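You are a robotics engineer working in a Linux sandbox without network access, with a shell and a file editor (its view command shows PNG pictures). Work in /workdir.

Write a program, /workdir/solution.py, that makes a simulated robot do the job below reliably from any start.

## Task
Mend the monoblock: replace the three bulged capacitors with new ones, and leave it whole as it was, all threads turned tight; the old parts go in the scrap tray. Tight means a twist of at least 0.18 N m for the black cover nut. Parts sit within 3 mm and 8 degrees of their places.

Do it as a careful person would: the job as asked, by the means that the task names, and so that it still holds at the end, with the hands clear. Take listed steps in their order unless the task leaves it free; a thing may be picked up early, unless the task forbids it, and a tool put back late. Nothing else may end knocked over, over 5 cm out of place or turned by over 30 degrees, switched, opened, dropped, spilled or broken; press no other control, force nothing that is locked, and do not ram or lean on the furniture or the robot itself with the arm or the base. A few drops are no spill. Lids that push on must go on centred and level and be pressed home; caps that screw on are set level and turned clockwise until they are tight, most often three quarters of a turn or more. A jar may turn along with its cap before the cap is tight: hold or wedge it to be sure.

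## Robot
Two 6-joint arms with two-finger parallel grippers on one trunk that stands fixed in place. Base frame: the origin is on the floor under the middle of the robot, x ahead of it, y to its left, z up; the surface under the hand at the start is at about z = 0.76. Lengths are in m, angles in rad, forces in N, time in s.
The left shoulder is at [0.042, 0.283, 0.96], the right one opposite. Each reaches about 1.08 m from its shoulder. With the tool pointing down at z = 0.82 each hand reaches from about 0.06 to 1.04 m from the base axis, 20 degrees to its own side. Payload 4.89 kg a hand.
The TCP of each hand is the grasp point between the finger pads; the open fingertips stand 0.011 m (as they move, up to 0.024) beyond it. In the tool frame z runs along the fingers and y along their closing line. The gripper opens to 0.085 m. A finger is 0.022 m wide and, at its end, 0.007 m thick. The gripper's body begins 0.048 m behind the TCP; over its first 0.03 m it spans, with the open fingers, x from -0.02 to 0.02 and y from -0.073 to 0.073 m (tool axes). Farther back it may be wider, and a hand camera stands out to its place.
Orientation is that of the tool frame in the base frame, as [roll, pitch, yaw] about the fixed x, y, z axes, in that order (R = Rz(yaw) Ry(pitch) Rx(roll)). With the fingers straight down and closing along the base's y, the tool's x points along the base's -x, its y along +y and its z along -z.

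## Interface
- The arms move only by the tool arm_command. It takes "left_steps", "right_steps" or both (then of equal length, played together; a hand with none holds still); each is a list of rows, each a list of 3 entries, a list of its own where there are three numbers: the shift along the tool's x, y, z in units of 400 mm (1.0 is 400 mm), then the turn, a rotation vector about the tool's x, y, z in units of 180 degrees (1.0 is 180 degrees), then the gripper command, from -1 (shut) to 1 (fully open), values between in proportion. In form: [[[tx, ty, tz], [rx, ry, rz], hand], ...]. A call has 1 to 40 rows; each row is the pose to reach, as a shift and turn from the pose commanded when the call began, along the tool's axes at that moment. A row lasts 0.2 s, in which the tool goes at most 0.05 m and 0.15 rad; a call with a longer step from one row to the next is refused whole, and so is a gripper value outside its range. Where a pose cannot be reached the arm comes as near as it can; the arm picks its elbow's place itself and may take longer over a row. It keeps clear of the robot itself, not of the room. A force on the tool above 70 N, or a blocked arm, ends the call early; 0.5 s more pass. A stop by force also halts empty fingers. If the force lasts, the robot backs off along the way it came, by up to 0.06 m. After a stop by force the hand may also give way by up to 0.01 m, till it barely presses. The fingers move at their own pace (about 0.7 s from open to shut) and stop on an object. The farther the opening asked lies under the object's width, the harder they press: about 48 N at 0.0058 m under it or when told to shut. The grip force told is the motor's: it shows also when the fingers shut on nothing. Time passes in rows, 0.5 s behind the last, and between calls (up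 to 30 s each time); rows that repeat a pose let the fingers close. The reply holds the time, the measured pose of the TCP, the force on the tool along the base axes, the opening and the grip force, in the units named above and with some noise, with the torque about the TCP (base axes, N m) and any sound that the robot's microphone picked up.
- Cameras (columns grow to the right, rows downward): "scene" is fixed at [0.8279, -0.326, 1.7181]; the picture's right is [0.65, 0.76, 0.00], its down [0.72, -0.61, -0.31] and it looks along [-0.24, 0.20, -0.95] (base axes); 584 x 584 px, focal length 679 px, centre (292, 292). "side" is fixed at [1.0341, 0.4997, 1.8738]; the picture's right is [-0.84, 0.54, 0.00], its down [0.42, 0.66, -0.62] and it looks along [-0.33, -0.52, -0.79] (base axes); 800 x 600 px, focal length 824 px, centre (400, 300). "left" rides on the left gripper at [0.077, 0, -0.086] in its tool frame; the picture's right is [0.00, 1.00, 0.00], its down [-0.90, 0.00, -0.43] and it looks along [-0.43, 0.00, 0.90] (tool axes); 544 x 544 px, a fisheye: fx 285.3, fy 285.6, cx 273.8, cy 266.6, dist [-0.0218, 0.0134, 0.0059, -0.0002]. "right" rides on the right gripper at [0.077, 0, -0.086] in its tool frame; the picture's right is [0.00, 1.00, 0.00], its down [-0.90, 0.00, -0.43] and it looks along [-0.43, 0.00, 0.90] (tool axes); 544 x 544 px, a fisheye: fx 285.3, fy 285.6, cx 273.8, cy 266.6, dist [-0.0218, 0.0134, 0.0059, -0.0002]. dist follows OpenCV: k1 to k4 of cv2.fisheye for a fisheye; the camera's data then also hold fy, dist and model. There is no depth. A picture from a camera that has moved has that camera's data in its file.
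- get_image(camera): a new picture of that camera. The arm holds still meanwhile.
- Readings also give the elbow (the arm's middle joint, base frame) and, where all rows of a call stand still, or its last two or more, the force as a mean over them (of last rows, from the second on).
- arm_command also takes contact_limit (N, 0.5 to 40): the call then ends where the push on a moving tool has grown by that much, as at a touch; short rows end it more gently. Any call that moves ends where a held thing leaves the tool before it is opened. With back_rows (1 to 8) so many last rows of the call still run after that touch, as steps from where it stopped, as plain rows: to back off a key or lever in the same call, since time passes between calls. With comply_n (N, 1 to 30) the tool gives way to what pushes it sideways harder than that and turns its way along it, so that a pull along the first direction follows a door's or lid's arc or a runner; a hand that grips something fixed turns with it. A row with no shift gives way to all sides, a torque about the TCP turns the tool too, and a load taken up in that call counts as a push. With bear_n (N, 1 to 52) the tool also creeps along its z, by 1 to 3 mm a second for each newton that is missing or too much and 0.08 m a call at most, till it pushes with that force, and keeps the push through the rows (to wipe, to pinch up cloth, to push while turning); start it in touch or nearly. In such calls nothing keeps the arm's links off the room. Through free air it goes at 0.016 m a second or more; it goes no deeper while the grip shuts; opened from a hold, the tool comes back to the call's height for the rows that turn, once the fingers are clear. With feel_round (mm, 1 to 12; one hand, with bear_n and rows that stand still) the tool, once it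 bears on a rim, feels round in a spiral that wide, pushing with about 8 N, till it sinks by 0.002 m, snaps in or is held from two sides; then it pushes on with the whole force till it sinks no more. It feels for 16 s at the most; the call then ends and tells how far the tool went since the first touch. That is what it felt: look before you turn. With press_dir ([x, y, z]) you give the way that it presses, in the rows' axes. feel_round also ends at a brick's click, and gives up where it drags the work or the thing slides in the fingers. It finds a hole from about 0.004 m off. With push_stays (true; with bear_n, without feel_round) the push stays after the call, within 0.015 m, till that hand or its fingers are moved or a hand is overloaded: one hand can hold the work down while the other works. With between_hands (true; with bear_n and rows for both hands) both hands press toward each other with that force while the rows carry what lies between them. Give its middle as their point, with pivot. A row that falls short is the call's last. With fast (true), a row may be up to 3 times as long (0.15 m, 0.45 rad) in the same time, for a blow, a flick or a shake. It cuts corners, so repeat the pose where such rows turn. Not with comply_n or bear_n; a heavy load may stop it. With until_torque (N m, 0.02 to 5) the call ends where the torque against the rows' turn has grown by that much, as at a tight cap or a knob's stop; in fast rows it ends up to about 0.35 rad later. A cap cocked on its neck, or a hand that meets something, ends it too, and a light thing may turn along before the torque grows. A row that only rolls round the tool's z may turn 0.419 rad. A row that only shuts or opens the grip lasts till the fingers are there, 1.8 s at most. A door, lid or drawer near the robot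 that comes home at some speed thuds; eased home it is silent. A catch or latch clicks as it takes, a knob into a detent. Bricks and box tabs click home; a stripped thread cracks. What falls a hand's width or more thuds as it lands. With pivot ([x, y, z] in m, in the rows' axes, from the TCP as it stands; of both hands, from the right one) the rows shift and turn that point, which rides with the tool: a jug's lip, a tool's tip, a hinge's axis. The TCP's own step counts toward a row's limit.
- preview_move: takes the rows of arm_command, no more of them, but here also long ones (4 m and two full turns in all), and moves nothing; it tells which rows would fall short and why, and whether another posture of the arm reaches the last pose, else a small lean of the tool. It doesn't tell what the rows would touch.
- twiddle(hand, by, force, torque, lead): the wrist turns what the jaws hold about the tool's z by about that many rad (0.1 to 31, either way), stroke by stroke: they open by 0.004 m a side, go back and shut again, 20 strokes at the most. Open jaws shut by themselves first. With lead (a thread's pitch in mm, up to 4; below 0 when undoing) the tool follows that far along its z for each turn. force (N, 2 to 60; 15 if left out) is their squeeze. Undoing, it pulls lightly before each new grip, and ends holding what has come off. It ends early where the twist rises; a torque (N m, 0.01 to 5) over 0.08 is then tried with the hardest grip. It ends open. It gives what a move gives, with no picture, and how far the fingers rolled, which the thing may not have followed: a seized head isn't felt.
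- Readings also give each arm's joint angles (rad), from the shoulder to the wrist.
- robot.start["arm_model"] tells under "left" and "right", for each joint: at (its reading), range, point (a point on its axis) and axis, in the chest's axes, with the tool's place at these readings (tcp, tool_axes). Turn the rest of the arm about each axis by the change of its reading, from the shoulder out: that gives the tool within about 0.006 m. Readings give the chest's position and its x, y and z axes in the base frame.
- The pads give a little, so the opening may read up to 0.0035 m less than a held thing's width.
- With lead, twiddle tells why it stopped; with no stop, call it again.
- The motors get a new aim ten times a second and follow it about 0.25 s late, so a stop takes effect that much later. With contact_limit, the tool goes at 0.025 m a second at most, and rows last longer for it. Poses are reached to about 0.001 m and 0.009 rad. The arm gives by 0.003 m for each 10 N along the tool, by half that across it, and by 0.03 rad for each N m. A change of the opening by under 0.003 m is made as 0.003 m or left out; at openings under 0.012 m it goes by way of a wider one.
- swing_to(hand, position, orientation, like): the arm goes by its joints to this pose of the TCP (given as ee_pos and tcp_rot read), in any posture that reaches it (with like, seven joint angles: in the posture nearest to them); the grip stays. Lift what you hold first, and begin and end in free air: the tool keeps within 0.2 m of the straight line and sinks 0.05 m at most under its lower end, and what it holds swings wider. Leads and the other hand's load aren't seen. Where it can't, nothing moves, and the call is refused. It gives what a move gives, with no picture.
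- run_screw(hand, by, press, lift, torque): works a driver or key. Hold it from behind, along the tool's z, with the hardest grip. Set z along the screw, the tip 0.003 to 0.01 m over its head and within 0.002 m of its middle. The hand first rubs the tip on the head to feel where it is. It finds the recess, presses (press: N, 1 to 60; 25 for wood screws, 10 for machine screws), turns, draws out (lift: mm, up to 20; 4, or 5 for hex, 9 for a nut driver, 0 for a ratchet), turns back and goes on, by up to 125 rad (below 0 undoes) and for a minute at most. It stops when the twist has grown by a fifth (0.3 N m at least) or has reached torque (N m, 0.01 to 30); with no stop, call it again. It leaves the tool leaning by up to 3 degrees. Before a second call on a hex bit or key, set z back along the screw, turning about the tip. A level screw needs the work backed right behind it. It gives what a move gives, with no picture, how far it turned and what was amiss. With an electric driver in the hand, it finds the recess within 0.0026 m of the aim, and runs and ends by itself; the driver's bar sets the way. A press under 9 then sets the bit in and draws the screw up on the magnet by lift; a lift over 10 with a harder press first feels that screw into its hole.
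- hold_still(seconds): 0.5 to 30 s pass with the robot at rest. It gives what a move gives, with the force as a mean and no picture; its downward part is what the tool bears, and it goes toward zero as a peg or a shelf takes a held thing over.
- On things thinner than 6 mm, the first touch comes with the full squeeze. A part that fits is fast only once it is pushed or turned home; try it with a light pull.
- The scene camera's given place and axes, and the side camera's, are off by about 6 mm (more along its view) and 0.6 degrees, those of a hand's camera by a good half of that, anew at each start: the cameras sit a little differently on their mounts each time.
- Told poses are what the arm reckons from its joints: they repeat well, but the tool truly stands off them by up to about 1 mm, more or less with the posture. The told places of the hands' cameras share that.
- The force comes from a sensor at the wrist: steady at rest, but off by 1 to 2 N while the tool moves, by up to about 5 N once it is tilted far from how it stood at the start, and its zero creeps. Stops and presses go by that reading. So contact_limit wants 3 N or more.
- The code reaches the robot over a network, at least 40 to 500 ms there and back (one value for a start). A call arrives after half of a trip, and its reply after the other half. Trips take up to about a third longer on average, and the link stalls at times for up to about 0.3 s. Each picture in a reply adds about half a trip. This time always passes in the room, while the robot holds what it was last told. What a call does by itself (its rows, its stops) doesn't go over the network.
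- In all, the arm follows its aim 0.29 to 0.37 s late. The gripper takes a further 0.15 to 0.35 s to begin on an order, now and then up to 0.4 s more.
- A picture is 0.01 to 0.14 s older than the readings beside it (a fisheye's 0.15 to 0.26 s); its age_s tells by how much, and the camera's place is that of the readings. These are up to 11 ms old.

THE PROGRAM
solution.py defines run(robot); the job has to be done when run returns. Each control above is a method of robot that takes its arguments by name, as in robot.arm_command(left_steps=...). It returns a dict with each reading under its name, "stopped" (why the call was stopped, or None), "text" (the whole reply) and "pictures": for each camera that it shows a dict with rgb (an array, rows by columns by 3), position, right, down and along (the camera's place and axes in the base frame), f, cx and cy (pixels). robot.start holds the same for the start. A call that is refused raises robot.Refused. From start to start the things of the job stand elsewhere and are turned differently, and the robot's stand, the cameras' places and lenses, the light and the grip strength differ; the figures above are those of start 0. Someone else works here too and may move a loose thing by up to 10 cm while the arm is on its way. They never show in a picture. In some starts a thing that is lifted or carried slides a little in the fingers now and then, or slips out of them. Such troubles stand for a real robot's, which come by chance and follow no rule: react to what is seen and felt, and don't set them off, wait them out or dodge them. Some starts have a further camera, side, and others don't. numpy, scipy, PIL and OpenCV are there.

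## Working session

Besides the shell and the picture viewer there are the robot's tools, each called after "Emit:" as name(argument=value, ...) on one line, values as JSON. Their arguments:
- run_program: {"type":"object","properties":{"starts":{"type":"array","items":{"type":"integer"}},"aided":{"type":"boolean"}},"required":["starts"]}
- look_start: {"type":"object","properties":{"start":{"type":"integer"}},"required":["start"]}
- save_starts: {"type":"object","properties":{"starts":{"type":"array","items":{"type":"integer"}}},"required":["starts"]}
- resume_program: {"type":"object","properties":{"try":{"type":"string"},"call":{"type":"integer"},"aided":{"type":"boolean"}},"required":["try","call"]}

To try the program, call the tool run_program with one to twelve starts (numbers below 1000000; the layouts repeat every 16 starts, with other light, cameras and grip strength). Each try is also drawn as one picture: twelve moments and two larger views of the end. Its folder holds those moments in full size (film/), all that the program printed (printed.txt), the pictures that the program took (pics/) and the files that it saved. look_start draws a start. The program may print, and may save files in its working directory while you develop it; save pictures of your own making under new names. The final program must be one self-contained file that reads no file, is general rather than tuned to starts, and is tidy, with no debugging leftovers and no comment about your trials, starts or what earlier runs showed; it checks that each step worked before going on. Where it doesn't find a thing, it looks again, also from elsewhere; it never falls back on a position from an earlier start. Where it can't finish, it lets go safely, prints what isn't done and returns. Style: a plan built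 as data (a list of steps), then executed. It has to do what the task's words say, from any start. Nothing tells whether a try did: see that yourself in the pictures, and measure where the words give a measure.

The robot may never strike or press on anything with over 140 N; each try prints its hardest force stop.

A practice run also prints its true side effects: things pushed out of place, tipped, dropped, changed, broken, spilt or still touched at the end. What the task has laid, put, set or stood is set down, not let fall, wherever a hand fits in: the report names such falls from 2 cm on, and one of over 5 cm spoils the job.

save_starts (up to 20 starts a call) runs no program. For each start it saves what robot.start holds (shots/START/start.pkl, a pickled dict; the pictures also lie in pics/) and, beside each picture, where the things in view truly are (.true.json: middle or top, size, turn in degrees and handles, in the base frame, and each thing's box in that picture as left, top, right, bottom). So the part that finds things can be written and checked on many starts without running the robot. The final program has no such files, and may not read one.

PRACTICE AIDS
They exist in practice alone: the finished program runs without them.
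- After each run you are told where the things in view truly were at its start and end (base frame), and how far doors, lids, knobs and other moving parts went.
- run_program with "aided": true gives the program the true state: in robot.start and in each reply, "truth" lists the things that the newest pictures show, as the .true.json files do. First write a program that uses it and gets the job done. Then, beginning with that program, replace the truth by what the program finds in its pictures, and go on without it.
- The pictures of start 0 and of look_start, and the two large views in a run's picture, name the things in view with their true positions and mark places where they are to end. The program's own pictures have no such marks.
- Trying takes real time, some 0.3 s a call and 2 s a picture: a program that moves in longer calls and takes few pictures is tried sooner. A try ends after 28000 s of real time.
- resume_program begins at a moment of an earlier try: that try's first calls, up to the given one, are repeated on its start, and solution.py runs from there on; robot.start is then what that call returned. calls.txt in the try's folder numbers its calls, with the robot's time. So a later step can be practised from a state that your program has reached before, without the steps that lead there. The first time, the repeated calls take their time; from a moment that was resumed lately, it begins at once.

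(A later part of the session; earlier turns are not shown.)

```bash
cd /workdir; cat dev/f_skills.py
```

```text
# ---------------------------------------------------------------- handling

class Worker:
    """Both arms at the bench: going, looking, picking up and setting down."""

    def __init__(self, robot, things):
        self.link = Link(robot)
        self.hands = self.right, self.left = Hand(self.link, "right"), Hand(self.link, "left")
        self.room = Room(0.76, things)
        self.dice = np.random.default_rng(0)

    def other(self, hand):
        return self.left if hand is self.right else self.right

    def nearest(self, point):
        return min(self.hands, key=lambda hand: np.linalg.norm(point - hand.chain.base))

    def park(self, hand):
        place = pose(self.room.parking(hand.chain.base[1]), fingers_down())
        if apart(hand.aim, place) > 0.02:
            self.go(hand, place, alone=False)

    def free_fingers(self, hand):
        """Rises, with the fingers still, till they have room to go to the opening asked."""
        tools = [shifted(hand.aim, UP * z) for z in np.arange(0, 0.08, 0.01)]
        least = min(self.room.clearance(hand.aim, hand.balls()) - 0.001, 0.004)
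        if rise := np.argmax(self.room.clearance(tools, hand.sweep()) > least):
            asked, hand.opening = hand.opening, hand.width
            hand.slide(hand.chain.within_reach(tools[rise], 0.002), 0.02)
            hand.opening = asked

    def go(self, hand, goal, alone=True):
        other = self.other(hand)
        if alone:
            self.park(other)
        if np.linalg.norm(hand.aim[:3, 3] - hand.now[:3, 3]) > 0.002 and abs(hand.push) < 3:
            hand.aim = pose(hand.now[:3, 3], hand.aim[:3, :3])
        self.free_fingers(hand)
        way = [hand.aim] + route(self.room, hand, goal, arm_balls(other, other.now, other.width))
        if stopped := hand.play(way[1:]):
            reached = np.argmin(np.abs(np.array(way) - hand.now).sum((1, 2)))
            hand.slide(way[max(reached - 1, 0)], 0.01)
            raise Trouble(f"the {hand.side} arm was stopped on its way: {stopped}")

    # ---- looking

    def circle(self, hand, point, rise):
        """Pictures of a point from three sides."""
        if not hand.held:
            hand.opening = 0.085
        above = pose(point + UP * rise, fingers_down(hand.facing(point)))
        for _ in range(30):
            above = hand.chain.within_reach(above, 0.006)
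            tools = [swivelled(above, above[:3, 3], turn) for turn in np.linspace(-2, 2, 11)]
            if self.room.clearance(tools, hand.balls(0.085)).min() > 0.012:
                break
            above = shifted(above, UP * 0.008)
        if abs(wrap(yaw_of(hand.aim) - yaw_of(tools[0]))) > abs(wrap(yaw_of(hand.aim) - yaw_of(tools[-1]))):
            tools.reverse()
        self.go(hand, tools[0])
        views = [hand.look()]
        for part in (tools[1:6], tools[6:]):
            hand.play(part + part[-1:])
            views.append(hand.look())
        for view in views if hand.held else []:
            view.hide_load(hand.load_balls())
        return views

    def locate(self, hand, thing, spot=None, rise=0.05, outside=()):
        """Finds a thing from close by, above a spot of it. If it is not where it was, it is sought from higher up,
        and what shows from there counts only once a close look bears it out."""
        last, refuted = thing.frame, []
        for higher in (0.0, 0.07, 0.14):
            for afar in (higher, 0.0, 0.0):
                known = thing.frame
                views = self.circle(hand, thing.middle() if spot is None else carry(known, spot), rise + afar)
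                if not thing.find(views, self.room, reach=0.13 + afar, outside=[*outside, *refuted]):
                    break
                if not afar and np.linalg.norm((thing.frame - known)[:3, 3]) < 0.025:
                    return views
            refuted += [] if thing.frame is last else [block(thing.frame, *post(0.015, 0))]
            thing.frame = last
        raise Trouble(f"the {thing.name} is not to be seen")

    def sight(self, thing, view):
        """The thing's frame as one picture shows it; None if it is not where it is known to be."""
        frame, match = fit([view], thing.looks, thing.frame, (0.005, 0.005, 0.0001, 0, 0, 0.05), 0.006, np.eye(3))
        return frame if match > 0.6 * GOOD_MATCH and apart(frame, thing.frame) < thing.play * (1 + thing.fallen) else None

    def check_hold(self, hand):
        """Measures how the held thing sits in the fingers. Returns the picture."""
        view, slack = hand.look(), (0.003, 0.0004, 0.0015, 0.003, 0.04, 0.003)
        frame, match = fit([view], hand.held.held_looks(), view.tool @ hand.hold, slack, 0.006, view.tool[:3, :3])
        if match > GOOD_MATCH:
            hand.hold = inverse(view.tool) @ frame
        return view

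    # ---- picking up

    def choose(self, hands, thing, grasps, costs, sequel=None, least=0.0005):
        """The cheapest clear way to take a thing, for which the sequel finds a way on: hand, grasp, opening."""
        options = []
        spans = np.array([thing.span(grasp) for grasp in grasps])
        for rank, hand in enumerate(hands):
            for span in np.unique(spans):
                for play, cost in ((0.013, 0.0), (0.005, 0.25)):
                    k = np.flatnonzero(spans == span)
                    tools = thing.frame @ grasps[k]
                    gaps = self.room.leeway(hand, tools, span + play, [thing], thing.clear_height + 0.016)
                    prices = (costs[k] + cost + 0.5 * rank + 120 * np.maximum(0.004 - gaps, 0)
                              + 0.03 * np.abs(hand.chain.joints(tools)[0][:, 5]) + (0.1 + 0.5 * thing.misses) * self.dice.random(len(k)))
                    options += [(price, hand, grasps[i], span + play) for price, i, gap in zip(prices, k, gaps) if gap > least]
        for _, hand, grasp, opening in sorted(options, key=lambda option: option[0])[:60]:
            if sequel is None or sequel(hand, grasp):
                return hand, grasp, opening
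        return None

    def hover(self, hand, thing, grasp, opening):
        """Goes before a thing and makes sure that it is still there."""
        hand.opening = opening
        self.go(hand, backed(thing.frame @ grasp, HOVER))
        view = hand.look()
        if all(self.sight(part, view) is None for part in self.room.things if part is thing or part.mounted and thing.mounted):
            raise Trouble(f"the {thing.name} is no longer where it was")

    def take_hold(self, hand, thing, grasp):
        """From hovering: goes in, gently, and shuts the fingers on the thing."""
        target, span = thing.frame @ grasp, thing.span(grasp)
        tips = UP * tip_depth(span)
        thing.misses += 1
        hand.settle(backed(target, HOVER), tips, 0.0012)
        blocked = hand.shift(target[:3, 2] * (HOVER - 0.022), 0.01, contact_limit=5)
        if not blocked:
            hand.settle(backed(target, 0.022), tips, 0.0006)
            blocked = hand.feel(target[:3, 2] * 0.022, 0.003)
        if blocked:
            if (target[:3, 3] - hand.now[:3, 3]) @ target[:3, 2] > 0.0025:
                raise Trouble(f"something is in the fingers' way to the {thing.name}")
            hand.shift(UP * 0.001)
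        hand.unladen = hand.push
        if not hand.pinch(span):
            raise Trouble(f"the fingers did not close on the {thing.name}")
        hand.hold, thing.misses = inverse(grasp), 0
        hand.hold[[0, 2], 3] = (inverse(hand.now) @ thing.frame)[[0, 2], 3]

    def lift(self, hand, thing, by, limit=15, step=0.004):
        """Lifts what the fingers grip; lets it back if it does not come free."""
        start, was = hand.aim, (thing.frame, thing.mounted)
        hand.held, hand.held_width, thing.frame, thing.mounted = thing, hand.width, None, False
        stopped = hand.shift(UP * by, step, contact_limit=limit)
        if stopped and not hand.heard("pop") or hand.push < hand.unladen - 8:
            hand.held, (thing.frame, thing.mounted) = None, was
            hand.slide(start, step, contact_limit=limit)
            raise Trouble(f"the {thing.name} does not come free")

    def pick(self, thing, hand, grasp, opening):
        self.hover(hand, thing, grasp, opening)
        self.take_hold(hand, thing, grasp)
        self.lift(hand, thing, thing.clear_height + 0.012)

    # ---- setting down

    def berths(self, hand, hold, opening, frames, costs, sequel=None):
        """Those of the frames at which the hand can set down a thing that it holds so, the cheapest first."""
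        joints, spare = hand.chain.joints(frames @ inverse(hold))
        order = np.argsort(costs + 0.02 * np.abs(joints[:, 5] - hand.chain.joints(hand.aim)[0][5]))
        frames = frames[order[spare[order] > 0.004]]
        for batch in np.array_split(frames[:2000], min(len(frames) // 100 + 1, 20)):
            gaps = self.room.leeway(hand, pose(UP * 0.004) @ batch @ inverse(hold), opening)
            yield from (frame for frame in batch[gaps > 0.004] if sequel is None or sequel(frame))

    def bring(self, hand, frame, above):
        """Carries the held thing to above a frame. Returns a picture of what is around it."""
        self.go(hand, hand.chain.within_reach(shifted(frame @ inverse(hand.hold), UP * above), 0.002))
        view = self.check_hold(hand)
        view.hide_load(hand.load_balls())
        return view

    def lower(self, hand, frame, clear=0.0):
        """Lowers the held thing to a frame till it bears. Returns how far above the frame that was."""
        near = shifted(frame @ inverse(hand.hold), UP * (clear + 0.005))
        hand.slide(shifted(near, (hand.aim[:3, 3] - near[:3, 3]) * [0, 0, 1]))
        hand.unladen = hand.push
        if not hand.slide(near, 0.005, contact_limit=5) and hand.push < hand.unladen + 3:
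            hand.settle(near, hand.hold[:3, 3])
            hand.feel(-UP * (clear + 0.013), 0.0015, 3.0)
        return hand.load_above(frame)

    def release(self, hand, frame):
        """Opens the fingers and draws them back."""
        thing, hand.held = hand.held, None
        thing.frame = frame
        hand.relax()
        hand.grip(hand.width + 0.012)
        hand.slide(hand.chain.within_reach(backed(hand.aim, HOVER), 0.002), 0.014)

    def set_down(self, hand, frames, costs, sequel=None, base=None, clear=0.0):
        """Sets the held thing down at one of the frames, which may lie on a base. Tells whether one would do."""
        tried, heights, known, sidesteps = [], [], base and base.frame, (0, 0.001, -0.001, 0.0005)
        for frame in self.berths(hand, hand.hold, hand.width + 0.016, frames, costs, sequel):
            if len(tried) < len(sidesteps) and all(apart(frame, other) > 0.015 for other in tried):
                tried.append(frame)
                view = self.bring(hand, frame, clear + 0.02)
                if base:
                    if (seen := self.sight(base, view)) is None:
                        self.locate(hand, base)
                        if apart(known, seen := base.frame) > 0.002:
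                            raise Trouble(f"the {base.name} is no longer where it was")
                        self.bring(hand, frame, clear + 0.02)
                    frame = seen @ pose((sidesteps[len(heights)], 0, 0)) @ inverse(known) @ frame
                heights.append(self.lower(hand, frame, clear))
                level_ground = not clear and len(heights) > 1 and np.ptp(heights[-2:]) < 0.0015 and heights[-1] > -0.007
                if abs(heights[-1]) < (0.003 if clear else 0.004) or level_ground:
                    self.release(hand, frame)
                    return True
                hand.shift(UP * 0.015)
        return False
```

```bash
cd /workdir; cat tmp/lg.sh; bash tmp/lg.sh 033_start89 680 790 | cut -c1-220
```

```text
#!/bin/bash
# lg.sh run from to  (compact log)
awk -v a=$2 -v b=$3 '{ if (match($0,/^   \[[0-9]+\]/)) { n=substr($0,5,RLENGTH-5)+0 } if (n>=a && n<=b) print }' /workdir/runs/$1/log.txt | grep -v '\] pic' | sed -E "s/^ +//; s/\['contact_limit'/[cl/; s/'contact_limit'/cl/; s/\[.stopped in row ([0-9]+) \([a-z]+ hand\): (.{0,40}).*/STOP\1 \2/; s/ z\[[-0. ]*1\.\]//g" | cut -c1-${4:-150}
hold cover nut match 0.92 shift [-0.75  0.02 -0.15] turn [ 0.   -0.01  0.  ]
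sight cover<0.6880 -0.0604 0.8022 y0.1> -> <0.6878 -0.0603 0.8022 y-0.1> m0.57
[681] 1232.6 R n1 0.6874 -0.1435 0.9059 y-3.074 F 0.0 0.8 -1.1 Tz -0.01 w 0.0232 21.9  
[682] 1234.3 R n5 0.6878 -0.1431 0.8861 y-3.074 F -0.2 0.2 -0.9 Tz 0.0 w 0.0232 21.8 {cl: 5} 
[683] 1235.5 R n2 0.6891 -0.1435 0.8873 y-3.074 F -0.8 0.3 -1.1 Tz -0.02 w 0.0232 22.3  
[684] 1236.6 R n2 0.6877 -0.1434 0.8871 y-3.074 F -0.8 0.6 -1.0 Tz -0.02 w 0.0232 21.6  
[685] 1237.7 R n2 0.6881 -0.1442 0.8882 y-3.074 F -1.0 0.5 -1.2 Tz -0.03 w 0.0232 21.9  
[686] 1239.8 R n9 0.6884 -0.1439 0.8804 y-3.074 F -0.3 0.8 -0.8 Tz -0.01 w 0.0232 21.6 {cl: 3.0} STOP7 the force on the tool changed by as much
lower right <0.6882 -0.1434 0.8552 y124.2> -> -0.0020 
[687] 1243.3 R n14 0.6884 -0.1439 0.8795 y-2.383 F -1.0 0.4 -0.3 Tz 0.02 w 0.0232 21.9  
[688] 1244.6 R n3 0.6884 -0.1439 0.8795 y-2.383 F -0.6 0.3 -5.8 Tz -0.01 w 0.0232 22.1  
[689] 1245.6 R n1 0.6884 -0.1439 0.8795 y-2.383 F -1.4 0.1 -1.0 Tz 0.0 w 0.0232 22.0  
holds_fast -> True 
[690] 1246.9 R n1 0.6884 -0.1439 0.8795 y-2.383 F -0.8 0.4 -0.1 Tz 0.0 w 0.0336 0.0  
[691] 1250.4 R n14 0.6886 -0.1438 0.8794 y-3.071 F -0.5 0.6 -0.4 Tz -0.01 w 0.0336 0.0  
[692] 1252.0 R n1 0.6886 -0.1438 0.8798 y-3.071 F -0.5 0.4 -0.4 Tz -0.01 w 0.0239 25.3  
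[693] 1253.3 R n1 0.6886 -0.1438 0.8798 y-3.071 F -0.5 0.4 -0.5 Tz -0.03 w 0.0348 0.1  
[694] 1254.4 R n2 0.6883 -0.1437 0.9047 y-3.071 F 0.0 0.8 -1.2 Tz -0.03 w 0.0348 0.0  
!! LEFT 15 t 1254.4
```

```bash
cd /workdir; sed -n 690,790p runs/033_start89/log.txt | grep -v '\] pic' | cut -c1-200
```

```text
   nut_work cover nut<0.6546 0.0613 0.7710 y-0.0 z[0. 0. 1.]> -> (right 0.0000 2.8000) 
   [558] 1058.3 L n12 0.4971 0.4493 1.0998 y0.009 F 0.3 -0.3 -1.1 Tz 0.02 w 0.0851 0.0  
   [559] 1061.7 R n13 0.6891 -0.1424 0.9020 y-1.585 F -0.4 0.6 -0.1 Tz -0.01 w 0.0851 0.1  
   [561] 1063.7 R n6 0.6896 -0.1429 0.9020 y0.417 F -0.2 0.3 -0.4 Tz -0.01 w 0.0851 0.0  
   [563] 1065.8 R n6 0.6896 -0.1428 0.9022 y2.416 F -0.4 0.5 -0.9 Tz -0.02 w 0.0851 0.1  
   locate right cover<0.6883 -0.0606 0.8022 y0.1 z[0. 0. 1.]> [ 0.    -0.083  0.053] ->  
   [565] 1068.0 R n6 0.6546 0.0614 0.8912 y2.681 F 0.0 0.3 -0.5 Tz 0.0 w 0.0851 0.0  
   [567] 1070.1 R n6 0.6545 0.0611 0.8913 y0.676 F -0.1 0.6 -0.3 Tz -0.01 w 0.0851 0.1  
   [569] 1072.2 R n6 0.6546 0.0612 0.8914 y-1.322 F 0.1 0.8 -0.8 Tz -0.01 w 0.0851 0.0  
   locate right cover nut<0.6547 0.0614 0.7714 y-0.0 z[0. 0. 1.]> ->  
   choose cover nut<0.6547 0.0614 0.7714 y-0.0 z[0. 0. 1.]> arr24 arr24 -> None cpu 0.0
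   choose cover nut<0.6547 0.0614 0.7714 y-0.0 z[0. 0. 1.]> arr264 arr264 -> (right <0.0000 0.0035 0.0283 y-90.0 z[-0.   -0.15 -0.99]> 0.0370) cpu 0.6
   [571] 1080.2 R n28 0.6553 0.0706 0.8398 y1.567 F 0.3 0.8 -0.9 Tz 0.01 w 0.0372 0.1  
   sight cover nut<0.6547 0.0614 0.7714 y-0.0 z[0. 0. 1.]> -> None m0.11
!! on R: the cover nut is no longer where it was
   [573] 1081.3 R n1 0.6553 0.0706 0.8400 y1.567 F -0.2 1.0 -1.0 Tz 0.01 w 0.0372 0.0  
   [574] 1082.7 R n1 0.6551 0.0705 0.8404 y1.567 F 0.0 1.0 -1.0 Tz 0.0 w 0.0452 0.0  
   [575] 1084.6 R n6 0.6554 0.0748 0.8703 y1.567 F -0.4 0.8 -1.1 Tz 0.0 w 0.0452 0.0 {'contact_limit': 15} 
   nut_work cover nut<0.6547 0.0614 0.7714 y-0.0 z[0. 0. 1.]> -> (right 0.0000 2.8000) 
   [576] 1088.0 R n13 0.6880 -0.1439 0.9001 y2.414 F 0.0 0.6 -0.1 Tz 0.0 w 0.0851 0.1  
   [578] 1090.1 R n6 0.6884 -0.1444 0.9002 y0.418 F -0.3 0.4 -1.0 Tz -0.01 w 0.0851 0.1  
   [580] 1092.2 R n6 0.6884 -0.1443 0.9002 y-1.588 F -0.2 0.7 -0.5 Tz -0.01 w 0.0851 0.0  
   locate right cover<0.6882 -0.0604 0.8019 y0.2 z[0. 0. 1.]> [ 0.    -0.083  0.053] ->  
   [582] 1094.4 R n6 0.6544 0.0612 0.8918 y-1.323 F 0.7 0.0 -1.1 Tz 0.0 w 0.0851 0.0  
   [584] 1096.5 R n6 0.6547 0.0611 0.8920 y0.683 F 0.0 0.5 -1.0 Tz -0.02 w 0.0851 0.0  
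   [586] 1098.6 R n6 0.6546 0.0613 0.8921 y2.678 F -0.6 0.6 -0.5 Tz -0.02 w 0.0851 0.1  
   locate right cover nut<0.6549 0.0614 0.7716 y-0.0 z[0. 0. 1.]> ->  
   choose cover nut<0.6549 0.0614 0.7716 y-0.0 z[0. 0. 1.]> arr24 arr24 -> None cpu 0.0
   choose cover nut<0.6549 0.0614 0.7716 y-0.0 z[0. 0. 1.]> arr264 arr264 -> (right <0.0000 0.0035 0.0283 y-90.0 z[-0.   -0.15 -0.99]> 0.0370) cpu 0.6
   [588] 1103.7 R n13 0.6550 0.0703 0.8397 y1.567 F -0.4 1.1 -0.9 Tz 0.02 w 0.0372 0.1  
   sight cover nut<0.6549 0.0614 0.7716 y-0.0 z[0. 0. 1.]> -> None m0.11
!! on R: the cover nut is no longer where it was
   [590] 1104.8 R n1 0.6551 0.0703 0.8399 y1.567 F -0.4 0.9 -0.8 Tz 0.02 w 0.0372 0.0  
   [591] 1106.2 R n1 0.6551 0.0703 0.8399 y1.567 F -0.2 1.1 -1.0 Tz 0.02 w 0.0452 0.0  
   [592] 1108.1 R n6 0.6551 0.0746 0.8702 y1.567 F -0.2 1.1 -0.6 Tz -0.02 w 0.0452 0.1 {'contact_limit': 15} 
   nut_work cover nut<0.6549 0.0614 0.7716 y-0.0 z[0. 0. 1.]> -> (right 0.0000 2.8000) 
   [593] 1111.5 R n13 0.6883 -0.1439 0.8996 y2.414 F -0.6 0.8 -0.8 Tz 0.0 w 0.0851 0.0  
   [595] 1113.6 R n6 0.6883 -0.1438 0.8997 y0.411 F 0.0 0.2 -0.3 Tz -0.01 w 0.0851 0.0  
   [597] 1115.7 R n6 0.6883 -0.1438 0.8998 y-1.589 F 0.2 0.4 -1.0 Tz -0.01 w 0.0851 0.0  
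   locate right cover<0.6883 -0.0603 0.8020 y-0.1 z[0. 0. 1.]> [ 0.    -0.083  0.053] ->  
   [599] 1118.0 R n6 0.6550 0.0614 0.8923 y-1.320 F 0.4 0.3 -0.4 Tz -0.01 w 0.0851 0.1  
   [601] 1120.0 R n6 0.6550 0.0613 0.8923 y0.681 F 0.2 0.2 -1.2 Tz 0.0 w 0.0851 0.0  
   [603] 1122.1 R n6 0.6551 0.0614 0.8920 y2.684 F 0.1 0.1 -0.4 Tz -0.01 w 0.0851 0.1  
   locate right cover nut<0.6549 0.0613 0.7715 y-0.0 z[0. 0. 1.]> ->  
   choose cover nut<0.6549 0.0613 0.7715 y-0.0 z[0. 0. 1.]> arr24 arr24 -> None cpu 0.0
   choose cover nut<0.6549 0.0613 0.7715 y-0.0 z[0. 0. 1.]> arr264 arr264 -> (right <0.0000 0.0035 0.0283 y-90.0 z[-0.   -0.15 -0.99]> 0.0370) cpu 0.5
   [605] 1126.9 R n13 0.6549 0.0707 0.8398 y1.571 F 0.0 0.9 -0.9 Tz 0.01 w 0.0365 0.0  
   sight cover nut<0.6549 0.0613 0.7715 y-0.0 z[0. 0. 1.]> -> None m0.09
!! on R: the cover nut is no longer where it was
   [607] 1128.0 R n1 0.6553 0.0706 0.8408 y1.571 F 0.0 1.1 -1.1 Tz -0.01 w 0.0365 0.1  
   [608] 1129.4 R n1 0.6553 0.0706 0.8408 y1.571 F -0.1 0.9 -1.1 Tz 0.0 w 0.0445 0.0  
   [609] 1131.3 R n6 0.6547 0.0750 0.8703 y1.571 F -0.2 0.6 -0.8 Tz -0.02 w 0.0445 0.1 {'contact_limit': 15} 
   nut_work cover nut<0.6549 0.0613 0.7715 y-0.0 z[0. 0. 1.]> -> (right 0.0000 2.8000) 
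   [610] 1134.7 R n13 0.6879 -0.1437 0.9001 y2.414 F -0.5 0.7 -0.5 Tz 0.0 w 0.0851 0.1  
   [612] 1136.8 R n6 0.6879 -0.1436 0.9003 y0.410 F -0.5 0.7 -0.5 Tz -0.01 w 0.0851 0.2  
   [614] 1138.9 R n6 0.6877 -0.1436 0.9001 y-1.585 F 0.3 0.4 -0.4 Tz 0.01 w 0.0851 0.0  
   locate right cover<0.6880 -0.0604 0.8022 y0.1 z[0. 0. 1.]> [ 0.    -0.083  0.053] ->  
   [616] 1141.1 R n6 0.6546 0.0616 0.8923 y-1.325 F -0.2 1.0 -0.8 Tz -0.01 w 0.0851 0.1  
   [618] 1143.2 R n6 0.6548 0.0615 0.8924 y0.683 F -0.6 0.8 -0.6 Tz -0.02 w 0.0851 0.1  
   [620] 1145.3 R n6 0.6547 0.0615 0.8925 y2.683 F -0.3 1.3 -0.4 Tz -0.02 w 0.0851 0.1  
   locate right cover nut<0.6549 0.0613 0.7717 y-0.0 z[0. 0. 1.]> ->  
   choose cover nut<0.6549 0.0613 0.7717 y-0.0 z[0. 0. 1.]> arr24 arr24 -> None cpu 0.0
   choose cover nut<0.6549 0.0613 0.7717 y-0.0 z[0. 0. 1.]> arr264 arr264 -> (right <0.0000 0.0035 0.0283 y90.0 z[-0.   -0.15 -0.99]> 0.0370) cpu 0.5
   [622] 1155.4 R n38 0.6554 0.0707 0.8406 y-1.569 F -0.4 1.1 -0.2 Tz 0.0 w 0.0365 0.2  
   sight cover nut<0.6549 0.0613 0.7717 y-0.0 z[0. 0. 1.]> -> <0.6547 0.0614 0.7717 y0.0 z[0. 0. 1.]> m0.85
   [624] 1157.0 R n2 0.6554 0.0677 0.8223 y-1.569 F -0.1 0.7 -0.6 Tz 0.0 w 0.0365 0.1 {'contact_limit': 5} 
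   [625] 1158.1 R n2 0.6547 0.0683 0.8217 y-1.569 F 0.8 1.0 -0.7 Tz -0.02 w 0.0365 0.0  
   [626] 1160.5 R n8 0.6547 0.0648 0.8003 y-1.569 F 0.0 1.3 -0.6 Tz 0.0 w 0.0365 0.1 {'contact_limit': 4.0} 
   [627] 1162.5 R n1 0.6547 0.0649 0.8005 y-1.569 F -0.1 1.0 -0.7 Tz 0.0 w 0.0232 21.9  
   [628] 1164.2 R n5 0.6548 0.0649 0.8194 y-1.569 F 0.3 0.9 -1.7 Tz -0.03 w 0.0232 21.9 {'contact_limit': 15} 
   [629] 1165.7 R n2 0.6478 0.1045 0.8209 y-1.569 F 0.0 0.6 -0.9 Tz -0.01 w 0.0232 21.4  
   hold cover nut match 0.94 shift [-0.21  0.07 -0.18] turn [ 0.   -0.22 -0.  ]
```

```bash
cd /workdir; cat dev/g_job.py
```

```text
# ---------------------------------------------------------------- the job

SURVEY = [(-0.14, 0.27, 0.27, 0.0, 0.0), (-0.19, 0.13, 0.22, 0.1, -0.5), (-0.12, 0.03, 0.27, 0.8, 0.1),
          (-0.03, 0.27, 0.22, 1.4, -0.45), (0.0, 0.12, 0.29, 1.7, 0.45), (0.11, 0.04, 0.26, 2.8, 0.5),
          (0.10, 0.24, 0.25, 2.7, 0.1), (-0.02, 0.42, 0.25, 2.0, -0.1)]
LEAD = 0.001 / (2 * np.pi)
TIGHT = 0.27


class Job(Worker):
    def __init__(self, robot):
        self.board, self.tray, self.foams = Board(), Tray(), [Foam(0.065), Foam(0.03)]
        self.chassis, self.cover, self.bar = Chassis(pose()), Cover(pose(UP * 0.03)), Bar(pose((ROW, 0, 0.054)))
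        self.nuts = [Nut(pose((0, y, LID))) for y in STUDS]
        self.bulged = [Cap("brown", shifted(Cap.upright(QUARTER), (ROW, y, CIRCUIT))) for y in SOCKETS]
        self.spares, self.views = [], []
        super().__init__(robot, [self.board, self.tray, self.chassis, self.cover, self.bar] + self.foams + self.nuts + self.bulged)

    @property
    def loose(self):
        return [cap for cap in self.spares if not cap.mounted and cap.frame is not None]

    @property
    def fitter(self):
        """The hand that works on the capacitors."""
        return self.nearest(self.foams[0].middle())

    # ---- finding things

    def follow(self, body):
        """Puts all that is mounted where this part of the monoblock says."""
        base = body.frame @ inverse(body.seat)
        for thing in self.room.things:
            if thing.mounted:
                thing.frame = base @ thing.seat

    def find_monoblock(self, hand, spot, rise=0.05):
        """Finds it from above a spot of the chassis."""
        body = self.cover if self.cover.mounted else self.chassis
        views = self.locate(hand, body, carry(inverse(body.seat), spot), rise)
        self.follow(body)
        return views

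    def sits_home(self, thing, views):
        """Whether a part shows in its seat; one that does not is taken to have fallen."""
        if thing.mounted:
            frame, match = thing.refit(views, thing.frame)
            if match < GOOD_MATCH or np.linalg.norm((frame - thing.frame)[:3, 3]) > 0.0025:
                thing.drop(thing.frame)
        return thing.mounted

    def glance(self):
        """A first, rough place of the monoblock, from the fixed cameras."""
        names = [name for name in ("scene", "side") if name in self.link.robot.start["pictures"]]
        views = [View(self.link.call("get_image", camera=name)["pictures"][name]) for name in names]
        views += [hand.look() for hand in self.hands]
        seeds = candidates(views, self.cover.looks[0], self.room.bench + 0.042, (0.75, 0), (0.3, 0.45), 1)
        if not seeds:
            self.withdraw()
            raise Trouble("the monoblock is not to be seen")
        self.cover.frame = seeds[0]
        self.follow(self.cover)

    def survey(self):
        """Pictures from all round with both hands: they calibrate the cameras and show where everything is."""
        room, middle = self.room, self.chassis.frame @ pose(self.dice.normal(0, 0.005, 3))
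        heights, self.views = [], []
        for hand in (self.left, self.right):
            side, views = np.sign(hand.chain.base[1]), []
            hand.opening = 0.085
            for x, y, z, yaw, tilt in SURVEY:
                axes = fingers_down(-side * yaw, tilt)
                tool = pose(carry(middle, (x, side * y, z)) - axes @ hand.camera[:3, 3], axes)
                self.go(hand, hand.chain.within_reach(tool, 0.01))
                views.append(hand.look())
            hand.mount, spots = calibrate(views, room.bench + 0.005)
            for view in views:
                view.frame = view.told @ hand.mount
            heights, self.views = vec(heights, spots), self.views + views
        room.bench = bench_level(heights, room.bench)
        middle = self.chassis.frame[:3, 3] * [1, 1, 0] + UP * room.bench
        wanted = [(self.cover, 0.042, 0.15), (self.board, 0, 0.2)] + [(thing, 0, (0.25, 0.5)) for thing in [self.tray] + self.foams]
        for thing in room.things:
            thing.frame = None
        for thing, height, reach in wanted:
            if not thing.find(self.views, room, middle + UP * height, reach):
                self.glance()
                raise Trouble(f"the {thing.name} is not to be seen")
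        room.open_part = block(self.board.frame, 0.195, 0.59, 0, 0.06)
        self.follow(self.cover)
        self.note_spares(self.views)
        if len(self.loose) < len(SOCKETS):
            self.hunt()

    def hunt(self):
        """Looks for the new capacitors from close by."""
        views = []
        for place in carry(self.board.frame, grid((0.15, -0.03), (0.24, 0.08, -0.08, -0.24), [0.03])):
            views += self.circle(self.nearest(place), place, 0.12)
        self.note_spares(views)

    def note_spares(self, views):
        """Lists the loose new capacitors anew, and maps the clutter around them."""
        room, fitted = self.room, [cap for cap in self.spares if cap.mounted]
        room.things[:] = [thing for thing in room.things if thing not in self.spares]
        self.spares = fitted[:]
        for frame, match in Cap("blue").search(views, room, self.board.frame[:3, 3] + [0.06, 0, 0], (0.22, 0.5), 12):
            if match > GOOD_MATCH and len(self.spares) < len(SOCKETS) and all(apart(frame, cap.frame) > 0.015 for cap in fitted):
                self.spares.append(Cap("blue"))
                self.spares[-1].frame = frame
                self.spares[-1].read_ends(views, room)
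        room.things += self.spares
        room.map(self.views, self.board, self.loose)

    # ---- the cover, the bar and other loose parts

    def crowding(self, frames, rim, wish):
        """What it costs that a thing with that rim, at each of the frames, lies near the work."""
        costs = 0.3 * (frames[:, 2, 3] < self.room.bench + BOARD_HEIGHT / 2)
        for other in self.loose + self.foams + [self.chassis, self.tray]:
            gap = outline_distance(other.solids()[0], carry(frames, rim)).min(1)
            costs += 4 * np.maximum(wish * (0.4 if other in (self.chassis, self.tray) else 1) - gap, 0)
        return costs

    def waiting_costs(self, thing, home, frames):
        """What it costs that a part from home waits at each of the frames. A nut may roll, so it keeps off the bench's edge."""
        places, rim = frames[:, :3, 3], thing.balls()[::3, :3]
        if thing is self.cover:
            costs = self.crowding(frames, rim, 0.16)
        elif thing is self.bar:
            home = vec(self.board.frame[0, 3] - 0.085, home[1] + 0.3 * (home[1] - self.chassis.frame[1, 3]), home[2])
            costs = self.crowding(frames, rim, 0.06)
        else:
            home = vec(self.board.frame[0, 3] - 0.015, home[1:])
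            costs = self.crowding(frames, rim, 0.12) + 3 * np.maximum(home[0] - places[:, 0], 0)
            costs += sum(4 * np.maximum(0.035 - outline_distance(nut.solids()[0], places), 0) for nut in self.nuts if nut is not thing)
        return costs + np.linalg.norm(places - home, axis=1)

    def put_aside(self, hand, taker=None, handy=None):
        """Sets the held part down on bare ground, out of the way; where it is handy for the taker if one is named."""
        thing, turns = hand.held, yaw_of(self.board.frame) + np.arange(4) * QUARTER
        frames = self.room.free_spots(thing.balls()[:, :3], thing.looks[0].colour, turns, 0.012)
        costs = self.waiting_costs(thing, (hand.now @ hand.hold)[:3, 3], frames)
        if taker:
            costs += 10 * np.maximum(np.linalg.norm((frames[:, :3, 3] - taker.chain.base)[:, :2], axis=1) - 0.9, 0)
        if not self.set_down(hand, frames @ thing.resting(0.0, hand.hold), costs, handy):
            raise Trouble(f"there is no free place for the {thing.name}")
        if self.sight(thing, hand.look()) is None:
            self.locate(hand, thing)

    def lies_clear(self, thing):
        """Whether a part lies flat on the board or the bench, off the monoblock."""
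        gap = outline_distance(self.chassis.solids()[0], carry(thing.frame, thing.balls()[:, :3])).min()
        return gap > 0 and thing.frame[2, 2] > 0.995 and thing.frame[2, 3] < self.room.bench + BOARD_HEIGHT + 0.004

    def grab(self, hands, thing):
        """Picks a part up in whatever way there is. Returns the hand."""
        if not (way := self.choose(hands, thing, *thing.grasps()) or self.choose(hands, thing, *thing.grasps(), least=-0.003)):
            raise Trouble(f"the {thing.name} lies where the hands cannot take it")
        self.pick(thing, *way)
        return way[0]

    def clear_away(self, thing):
        """Finds a loose part, and moves it till it lies flat on bare ground."""
        def handy(frame):
            return any(self.room.leeway(hand, frame @ grasps[costs < 1], thing.width + 0.013).max() > 0.004 for hand in self.hands)

        grasps, costs = thing.grasps()
        for _ in range(4):
            self.locate(self.nearest(thing.middle()), thing, rise=0.06)
            if self.lies_clear(thing):
                thing.fallen = False
                return
            self.put_aside(self.grab([self.other(self.fitter), self.fitter], thing), handy=handy)
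        raise Trouble(f"the {thing.name} does not come to lie flat")

    def fetch(self, hands, thing, grasps, costs, sequel=lambda hand, grasp: True):
        """Picks a loose part up in one of these ways, after moving it to a handier place if need be. Returns the hand."""
        def handy(frame):
            gaps = self.room.leeway(hands[0], frame @ grasps, thing.width + 0.013, lift=thing.clear_height + 0.02)
            return any(sequel(hands[0], grasp) for grasp in grasps[gaps > 0.004])

        for _ in range(3):
            self.locate(hands[0] if hands[0].reaches(thing.middle()) else self.nearest(thing.middle()), thing)
            if self.lies_clear(thing) and (way := self.choose(hands, thing, grasps, costs, sequel)):
                self.pick(thing, *way)
                return way[0]
            self.put_aside(self.grab([hands[0], self.other(hands[0])], thing), hands[0], handy)
        raise Trouble(f"the {thing.name} cannot be gripped the right way")

    def hands_for(self, thing, frame):
        """Both hands, the one first that can best work with a part at a frame."""
        grasps, costs = thing.grasps()
        for limit in np.unique(costs):
            for hand in (self.other(self.fitter), self.fitter):
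                if (hand.chain.joints(pose(UP * (thing.clear_height + 0.03)) @ frame @ grasps[costs <= limit])[1] > 0.004).any():
                    return hand, self.other(hand)
        raise Trouble(f"the {thing.name} is out of reach")

    def take_off(self, thing):
        """Lifts the cover or the bar off the monoblock."""
        if not thing.mounted:
            return self.clear_away(thing)
        views = self.find_monoblock(self.hands_for(thing, thing.frame)[0], carry(thing.seat, UP * thing.looks[0].high), 0.06)
        if thing is self.bar:
            if not self.bar.find(views, self.room, reach=0.06):
                raise Trouble("the hold-down bar is not to be seen")
            if carry(inverse(self.chassis.frame), self.bar.middle())[0] < 0:
                self.turn_about()
        self.put_aside(self.grab(self.hands_for(thing, thing.frame), thing))

    def turn_about(self):
        """The sockets have turned out to be on the chassis's other side."""
        half_turn = flat_pose(0, 0, 0, np.pi)
        self.chassis.frame = self.chassis.frame @ half_turn
        for thing in [self.cover] + self.nuts:
            thing.seat = half_turn @ thing.seat
        self.follow(self.chassis)

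    def bring_to_seat(self, hand, above):
        """Carries the held part to above its seat, following the monoblock if that has moved. Returns the seat's frame."""
        thing = hand.held
        view = self.bring(hand, self.chassis.frame @ thing.seat, above)
        if thing is not self.cover and self.sight(self.chassis, view) is None:
            self.find_monoblock(hand, thing.seat[:3, 3], 0.08)
            self.bring(hand, self.chassis.frame @ thing.seat, above)
        return self.chassis.frame @ thing.seat

    def put_back(self, thing):
        """Sets the bar on its pegs or the cover on its studs."""
        def reaches_seat(hand, grasp):
            return self.room.leeway(hand, self.chassis.frame @ thing.seat @ grasp, thing.width + 0.012, [thing], above)[0] > 0

        if thing.fallen:
            self.clear_away(thing)
        above, spot = thing.clear_height + 0.016, thing.seat[:3, 3] * [1, 1, 0] + UP * CIRCUIT
        views = self.find_monoblock(self.hands_for(thing, self.chassis.frame @ thing.seat)[0], spot, 0.1)
        if thing is self.cover and not self.sits_home(self.bar, views):
            self.put_back(self.bar)
            raise Trouble("the hold-down bar had come off its pegs")
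        hand = self.fetch(self.hands_for(thing, self.chassis.frame @ thing.seat), thing, *thing.grasps(), reaches_seat)
        for attempt in range(3):
            seat = self.bring_to_seat(hand, above)
            if 0.003 < self.lower(hand, seat, thing.clear_height) < above and attempt:
                hand.feel_round(10, 4)
            if abs(hand.load_above(seat)) < 0.003:
                self.release(hand, seat)
                thing.mounted = True
                return
            hand.shift(UP * (above - hand.load_above(seat)))
        raise Trouble(f"the {thing.name} does not go down into its place")

    # ---- nuts

    def nut_work(self, nut):
        """Who turns a nut on its stud, how far the tool leans for that, and half the angle of a stroke."""
        frame = self.chassis.frame @ nut.seat
        near = self.nearest(frame[:3, 3])
        for tilt, half in ((0.0, 2.8), (-0.1, 1.0), (-0.2, 1.0)):
            for hand in (near, self.other(near)):
                tools = [self.nut_pose(hand, nut, frame, tilt, turn) for turn in np.linspace(-half, half, 15)]
                if (self.room.leeway(hand, tools, 0.034, [nut, self.cover, self.chassis]) > 0).all():
                    return hand, tilt, half
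        raise Trouble("a cover nut is out of reach")

    def nut_pose(self, hand, nut, frame, tilt, turn):
        return flat_pose(*frame[:3, 3]) @ nut.grasp(hand.facing(frame[:3, 3]) + turn, tilt)

    def backed_off(self, nut):
        return nut.frame[2, 3] - (self.chassis.frame @ nut.seat)[2, 3]

    def wind(self, hand, nut, angle, lead=LEAD, rest=0, **options):
        """Turns the tool about the nut's axis, following the thread. Returns why it stopped early, or None."""
        start, before = hand.aim, hand.now
        rolls = start[2, 2] < -0.9995 and abs(hand.hold[0, 3]) < 0.0012
        centre = carry(start, (0, 0, 0) if rolls else hand.hold[:3, 3])
        turns = vec(np.linspace(0, angle, int(abs(angle) / (0.4 if rolls else 0.14)) + 2)[1:], [angle] * rest)
        stopped = hand.play([shifted(swivelled(start, centre, turn), UP * lead * turn) for turn in turns], **options)
< truncated lines 281-282 >
... wrap(yaw_of(hand.now) - yaw_of(before) - angle)))
        return stopped

    def regrip(self, hand, nut, angle):
        """Turns the open fingers round the nut and grips again. Returns the twist that they read while free."""
        hand.grip(nut.width + 0.009)
        free = hand.twist
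        self.wind(hand, nut, angle, 0.0)
        free, hand.unladen = (free + hand.twist) / 2, hand.push
        if not hand.pinch(nut.width):
            raise Trouble("the fingers have lost the cover nut")
        return free

    def grip_nut(self, nut, sense):
        """Takes hold of a nut on its stud, at the start of a stroke in that sense."""
        hand, tilt, half = self.nut_work(nut)
        views = self.find_monoblock(hand, carry(nut.seat, UP * 0.014), 0.04)
        frame, match = fit(views, nut.looks, nut.frame, (0.003, 0.003, 0.004, 0, 0, 0))
        if match < GOOD_MATCH:
            nut.mounted = False
            raise Trouble("a cover nut is not on its stud")
        nut.frame = frame
        grasp = inverse(frame) @ self.nut_pose(hand, nut, frame, tilt, -sense * half)
        self.hover(hand, nut, grasp, nut.width + 0.011)
        self.take_hold(hand, nut, grasp)
        return hand, half

    def unscrew(self, nut):
        if nut.mounted:
            hand, half = self.grip_nut(nut, 1)
            for _ in range(int(80 / (2 * half))):
                if self.wind(hand, nut, 2 * half):
                    raise Trouble("a cover nut does not turn")
                if self.backed_off(nut) > 0.0025 and not hand.holds_fast():
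                    self.lift(hand, nut, 0.012)
                    return self.put_aside(hand, taker=hand)
                self.regrip(hand, nut, -2 * half)
            raise Trouble("a cover nut does not come off")
        self.clear_away(nut)

    def start_thread(self, nut):
        """Sets a nut level on its stud and turns it till the thread has taken. Keeps hold of it."""
        if nut.fallen:
            self.clear_away(nut)
        hand, tilt, half = self.nut_work(nut)
        self.find_monoblock(hand, carry(nut.seat, UP * nut.clear_height), 0.045)
        self.fetch([hand], nut, *nut.top_grasps([tilt]))
        for attempt in range(3):
            top = self.chassis.frame @ nut.seat @ pose(UP * nut.clear_height)
            yaw = yaw_of(self.nut_pose(hand, nut, top, tilt, half) @ hand.hold)
            top = flat_pose(*top[:3, 3] + vec(self.dice.normal(0, 0.0004 * attempt, 2), 0), yaw)
            if self.sight(self.cover, self.bring(hand, top, 0.025)) is None:
                self.find_monoblock(hand, carry(nut.seat, UP * nut.clear_height), 0.06)
                continue
            if abs(self.lower(hand, top)) < 0.004:
                self.wind(hand, nut, -2 * half)
                if hand.holds_fast():
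                    hand.held, nut.mounted, nut.frame = None, True, flat_pose(*(hand.now @ hand.hold)[:3, 3])
                    self.regrip(hand, nut, 2 * half)
                    return hand, half
            hand.shift(UP * 0.015)
        raise Trouble("a cover nut does not take its thread")

    def tighten(self, hand, nut, free):
        """Turns on little by little, reading the twist at rest, till it is good or the fingers slip at one that will do."""
        twists = [0.0]
        for _ in range(26):
            self.wind(hand, nut, -0.06 if twists[-1] < 0.7 * TIGHT else -0.035, rest=2)
            twists.append(hand.twist - free)
            if np.mean(twists[-2:]) > TIGHT:
                return True
        return np.convolve(twists[:-6], np.ones(3) / 3).max() > 0.2

    def screw_on(self, nut):
        hand, half = self.grip_nut(nut, -1) if nut.mounted else self.start_thread(nut)
        start = yaw_of(hand.aim)

        def back():
            return self.regrip(hand, nut, (start - yaw_of(hand.aim) + 0.2) % (2 * np.pi) - 0.2)

        for _ in range(int(70 / (2 * half))):
            if self.wind(hand, nut, -2 * half, until_torque=0.12) and self.tighten(hand, nut, back()):
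                hand.grip(nut.width + 0.011)
                hand.slide(backed(hand.aim, 0.025), 0.014)
                if self.backed_off(nut) > 0.003:
                    raise Trouble("a cover nut binds above the cover")
                return
            back()
        raise Trouble("a cover nut does not get tight")

    # ---- bulged capacitors

    def pull(self, hand, cap):
        """Pulls a capacitor out of its socket while the other hand holds the chassis down."""
        holder = self.other(hand)
        self.find_monoblock(hand, carry(cap.seat, -UP * Cap.HALF), 0.06)
        rests, levers = self.chassis.rests(cap.seat[1, 3])
        leeway = np.min([self.room.leeway(holder, pose(UP * z) @ rests, 0.0) for z in (0.006, 0.012)], 0)
        merits = np.minimum(levers, 1.0) + 60 * np.minimum(leeway, 0.0055) - 0.4 * rests[:, 2, 2]
        rests, merits = pose(UP * 0.012) @ rests[leeway > 0.003], merits[leeway > 0.003]
        holding = [np.vstack([arm_balls(holder, t, 0.0) for t in (shifted(rest, -UP * 0.012), rest, backed(rest, HOVER))]) for rest in rests]
        grasps, costs = cap.top_grasps()
        tools, opening = cap.frame @ grasps, Cap.width + 0.012
        costs += 0.4 * tools[:, 1, 0] * np.sign(holder.chain.base[1]) - 2 * tools[:, 1, 2] * np.sign(holder.chain.base[1])
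        costs += 0.2 * self.dice.random(len(costs)) + 10 * (self.room.leeway(hand, tools, opening, [cap], 0.025) < 0.003)
        pairs = []
        for k in np.argsort(costs)[:min(16, (costs < 5).sum())]:
            pulling = np.vstack([arm_balls(hand, shifted(tools[k], UP * z), Cap.width) for z in (0, 0.022)])
            gaps = np.array([ball_gap(balls, pulling) for balls in holding])
            pairs += [(30 * min(gap, 0.018) + merit, grasps[k], rest) for gap, merit, rest in zip(gaps, merits, rests) if gap > 0.005]
        if not pairs:
            raise Trouble("the two hands find no room at a bulged capacitor")
        _, grasp, rest = max(pairs, key=lambda pair: pair[0])
        self.hover(hand, cap, grasp, opening)
        self.take_hold(hand, cap, grasp)
        holder.opening = 0.0
        self.go(holder, backed(rest, HOVER), alone=False)
        try:
            holder.slide(rest, 0.014)
            holder.press(32)
            self.lift(hand, cap, 0.022, limit=40, step=0.002)
        finally:
            holder.play([rest] + straight(rest, backed(rest, HOVER), 0.014))

    def discard(self, hand, contents):
        """Sets the held capacitor down in the tray, away from its contents, so that it topples across the tray."""
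        spots = grid(np.linspace(-0.048, 0.048, 13), (0, -0.012, 0.012), [0.004])
        ways = [hand.held.resting(yaw, hand.hold) for yaw in (QUARTER, -QUARTER, 0, np.pi)]
        room = np.minimum(cdist(spots, contents).min(1, initial=1), 0.04)
        costs = (np.abs(spots[:, 1]) / 2 - room - np.abs(spots[:, 0]) / 10)[:, None] + (0, 0, 0.02, 0.02)
        if not self.set_down(hand, self.tray.frame @ spread(ways, spots), costs.ravel(), base=self.tray):
            raise Trouble("there is no free place in the scrap tray")

    def scrap(self, cap):
        hand = self.fitter
        for _ in range(3):
            contents = self.tray.contents(self.locate(hand, self.tray, rise=0.07))
            grown, self.tray.filled = len(contents) - self.tray.filled, len(contents)
            if not cap.mounted:
                if grown > 35:
                    cap.frame = None
                    return
                self.locate(hand, cap, outside=self.tray.solids())
                cap.mounted = np.linalg.norm(cap.middle() - (self.chassis.frame @ cap.seat)[:3, 3]) < 0.004
            if cap.mounted:
                self.pull(hand, cap)
            elif way := self.choose([hand], cap, *cap.grasps()) or self.choose([hand], cap, *cap.top_grasps()):
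                self.pick(cap, *way)
            else:
                break
            self.discard(hand, contents)
        raise Trouble("a bulged capacitor is not in the scrap tray")

    # ---- new capacitors

    def examine(self):
        """Looks closely at the handiest new capacitor. Returns it, and whether it stands with its stripe showing."""
        def effort(cap):
            moves = 0 if cap.standing else 1 if self.choose([self.fitter], cap, *cap.slanted_grasps(), least=0.0015) else 2
            return 3 * (cap.tries > 3) + moves + apart(cap.frame, self.foams[0].frame)

        if not self.loose or min(cap.tries for cap in self.loose) > 6:
            self.hunt()
        if not self.loose:
            raise Trouble("no new capacitor is to be seen")
        cap = min(self.loose, key=effort)
        cap.tries += 4
        views = self.locate(self.fitter if self.fitter.reaches(cap.middle()) else self.nearest(cap.middle()), cap)
        cap.tries -= 3
        cap.read_ends(views, self.room)
        if outline_distance(self.board.solids()[0], cap.middle()) > -0.02:
            self.room.map(self.views + views, self.board, self.loose)
        marked = cap.read_stripe(views, cap.frame) if cap.standing else None
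        cap.frame = cap.frame if marked is None else marked
        return cap, marked is not None

    def stripe_shows(self, hand):
        """Reads which way the held capacitor's stripe faces; tells whether that could be done."""
        view = self.check_hold(hand)
        view.usable[:] = 1
        if (marked := hand.held.read_stripe([view], view.tool @ hand.hold)) is not None:
            hand.hold = inverse(view.tool) @ marked
        return marked is not None

    def foam_berth(self, hand, hold):
        """A frame in a foam strip at which the hand can stand a capacitor that it holds so, or None."""
        frames = np.concatenate([foam.berths() for foam in self.foams])
        return next(self.berths(hand, hold, Cap.width + 0.016, frames, np.zeros(len(frames))), None)

    def stand(self, hand):
        """Stands the held capacitor with its pins in a foam strip's slot; tells whether that could be done.
        A top that is too dark to be read is first turned up to the light."""
        if not self.stripe_shows(hand) and hand.hold[2, 2] < 0.9:
            if (upright := self.foam_berth(hand, hand.hold)) is None:
                return False
            self.bring(hand, upright, Cap.PINS + 0.02)
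            if not self.stripe_shows(hand):
                return False
        for foam in self.foams:
            frames = foam.berths()
            if self.set_down(hand, frames, self.crowding(frames, np.zeros((1, 3)), 0.12), base=foam, clear=Cap.PINS):
                return True
        return False

    def lay_out(self, hand):
        """Lays the held capacitor on the board where the fitter can take it at a slant."""
        rim, slant = heading(np.arange(8) * np.pi / 4) * 0.03, cap_grasp(0.0, 0.91 if hand.hold[2, 2] > -0.75 else 2.35, 1, 0, 0)
        spots = self.room.free_spots(rim, "blue", [0.0], 0.004)
        costs = self.crowding(spots, rim, 0.03) + np.linalg.norm(spots[:, :3, 3] - self.foams[0].middle(), axis=1)
        frames = spread([hand.held.resting(yaw, hand.hold) for yaw in np.arange(12) * np.pi / 6], spots[:, :3, 3])

        def handy(frame):
            return self.room.leeway(self.fitter, axial_frame(frame[:3, 3], frame[:3, 2]) @ slant, 0.04)[0] > 0.005

        if not self.set_down(hand, frames, np.repeat(costs, 12) + 0.02 * self.dice.random(len(frames)), handy):
            raise Trouble("there is no free place for a new capacitor")

    def move_on(self, cap):
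        """Brings a new capacitor a step nearer to standing in the foam."""
        hands = [self.fitter, self.other(self.fitter)]

        def stands(hand, grasp):
            return self.foam_berth(hand, inverse(grasp)) is not None

        if cap.misses < 2 and (way := self.choose(hands, cap, *cap.slanted_grasps(), stands, 0.0015)):
            self.pick(cap, *way)
            if not self.stand(way[0]):
                self.lay_out(way[0])
        elif way := self.choose(hands, cap, *cap.grasps()) or self.choose(hands, cap, *cap.grasps(), least=-0.003):
            self.pick(cap, *way)
            self.lay_out(way[0])
        else:
            cap.tries += 3
            raise Trouble("a new capacitor lies where the hands cannot take it")

    def plug_in(self, hand, cap):
        """Feels the held capacitor's pins into their socket and pushes it home."""
        for force in (30, 30, 38, 38, 45):
            seat = self.bring_to_seat(hand, 0.024)
            if self.lower(hand, seat, Cap.PINS) < Cap.PINS + 0.003:
                hand.feel_round(force, 3)
                if hand.heard("snap") or hand.load_above(seat) < 0.002 and hand.holds_fast():
                    self.release(hand, seat)
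                    cap.mounted = True
                    return
            hand.shift(UP * 0.015)
        raise Trouble("a new capacitor does not go into its socket")

    def fit_new(self, y):
        hand, top = self.fitter, (ROW, y, CIRCUIT + 2 * Cap.HALF)
        for _ in range(8):
            if cap := next((cap for cap in self.spares if cap.mounted and cap.seat[1, 3] == y), None):
                if self.sits_home(cap, self.find_monoblock(hand, top, 0.06)):
                    return
                raise Trouble("a new capacitor does not sit home")
            cap, marked = self.examine()
            if marked:
                cap.seat = self.chassis.socket(self.find_monoblock(hand, top, 0.06), y)
                seat = self.chassis.frame @ cap.seat
                if way := self.choose([hand], cap, *cap.top_grasps(), lambda hand, grasp: self.room.leeway(
                        hand, seat @ grasp, Cap.width + 0.012, [cap])[0] > 0.002):
                    self.pick(cap, *way)
                    self.plug_in(hand, cap)
                    continue
            self.move_on(cap)
        raise Trouble("no new capacitor could be brought to its socket")

    # ---- after trouble

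    def let_go(self):
        """Brings both hands into free air, empty."""
        for hand in self.hands:
            if not hand.held and self.room.clearance([hand.now], hand.balls())[0] < 0.02:
                hand.relax()
                hand.grip(min(hand.width + 0.008, 0.085))
                hand.slide(hand.chain.within_reach(backed(hand.aim, 0.03)), 0.005, contact_limit=15)
        for hand in self.hands:
            if hand.held in self.bulged:
                self.discard(hand, self.tray.contents(self.locate(hand, self.tray, rise=0.07)))
            elif hand.held in self.spares:
                if not self.stand(hand):
                    self.lay_out(hand)
            elif hand.held:
                self.put_aside(hand)

    def set_down_anywhere(self):
        for hand in self.hands:
            if hand.held:
                hand.feel(-UP * 0.25)
                self.release(hand, hand.now @ hand.hold)

    def withdraw(self):
        for hand in self.hands:
            self.park(hand)
```

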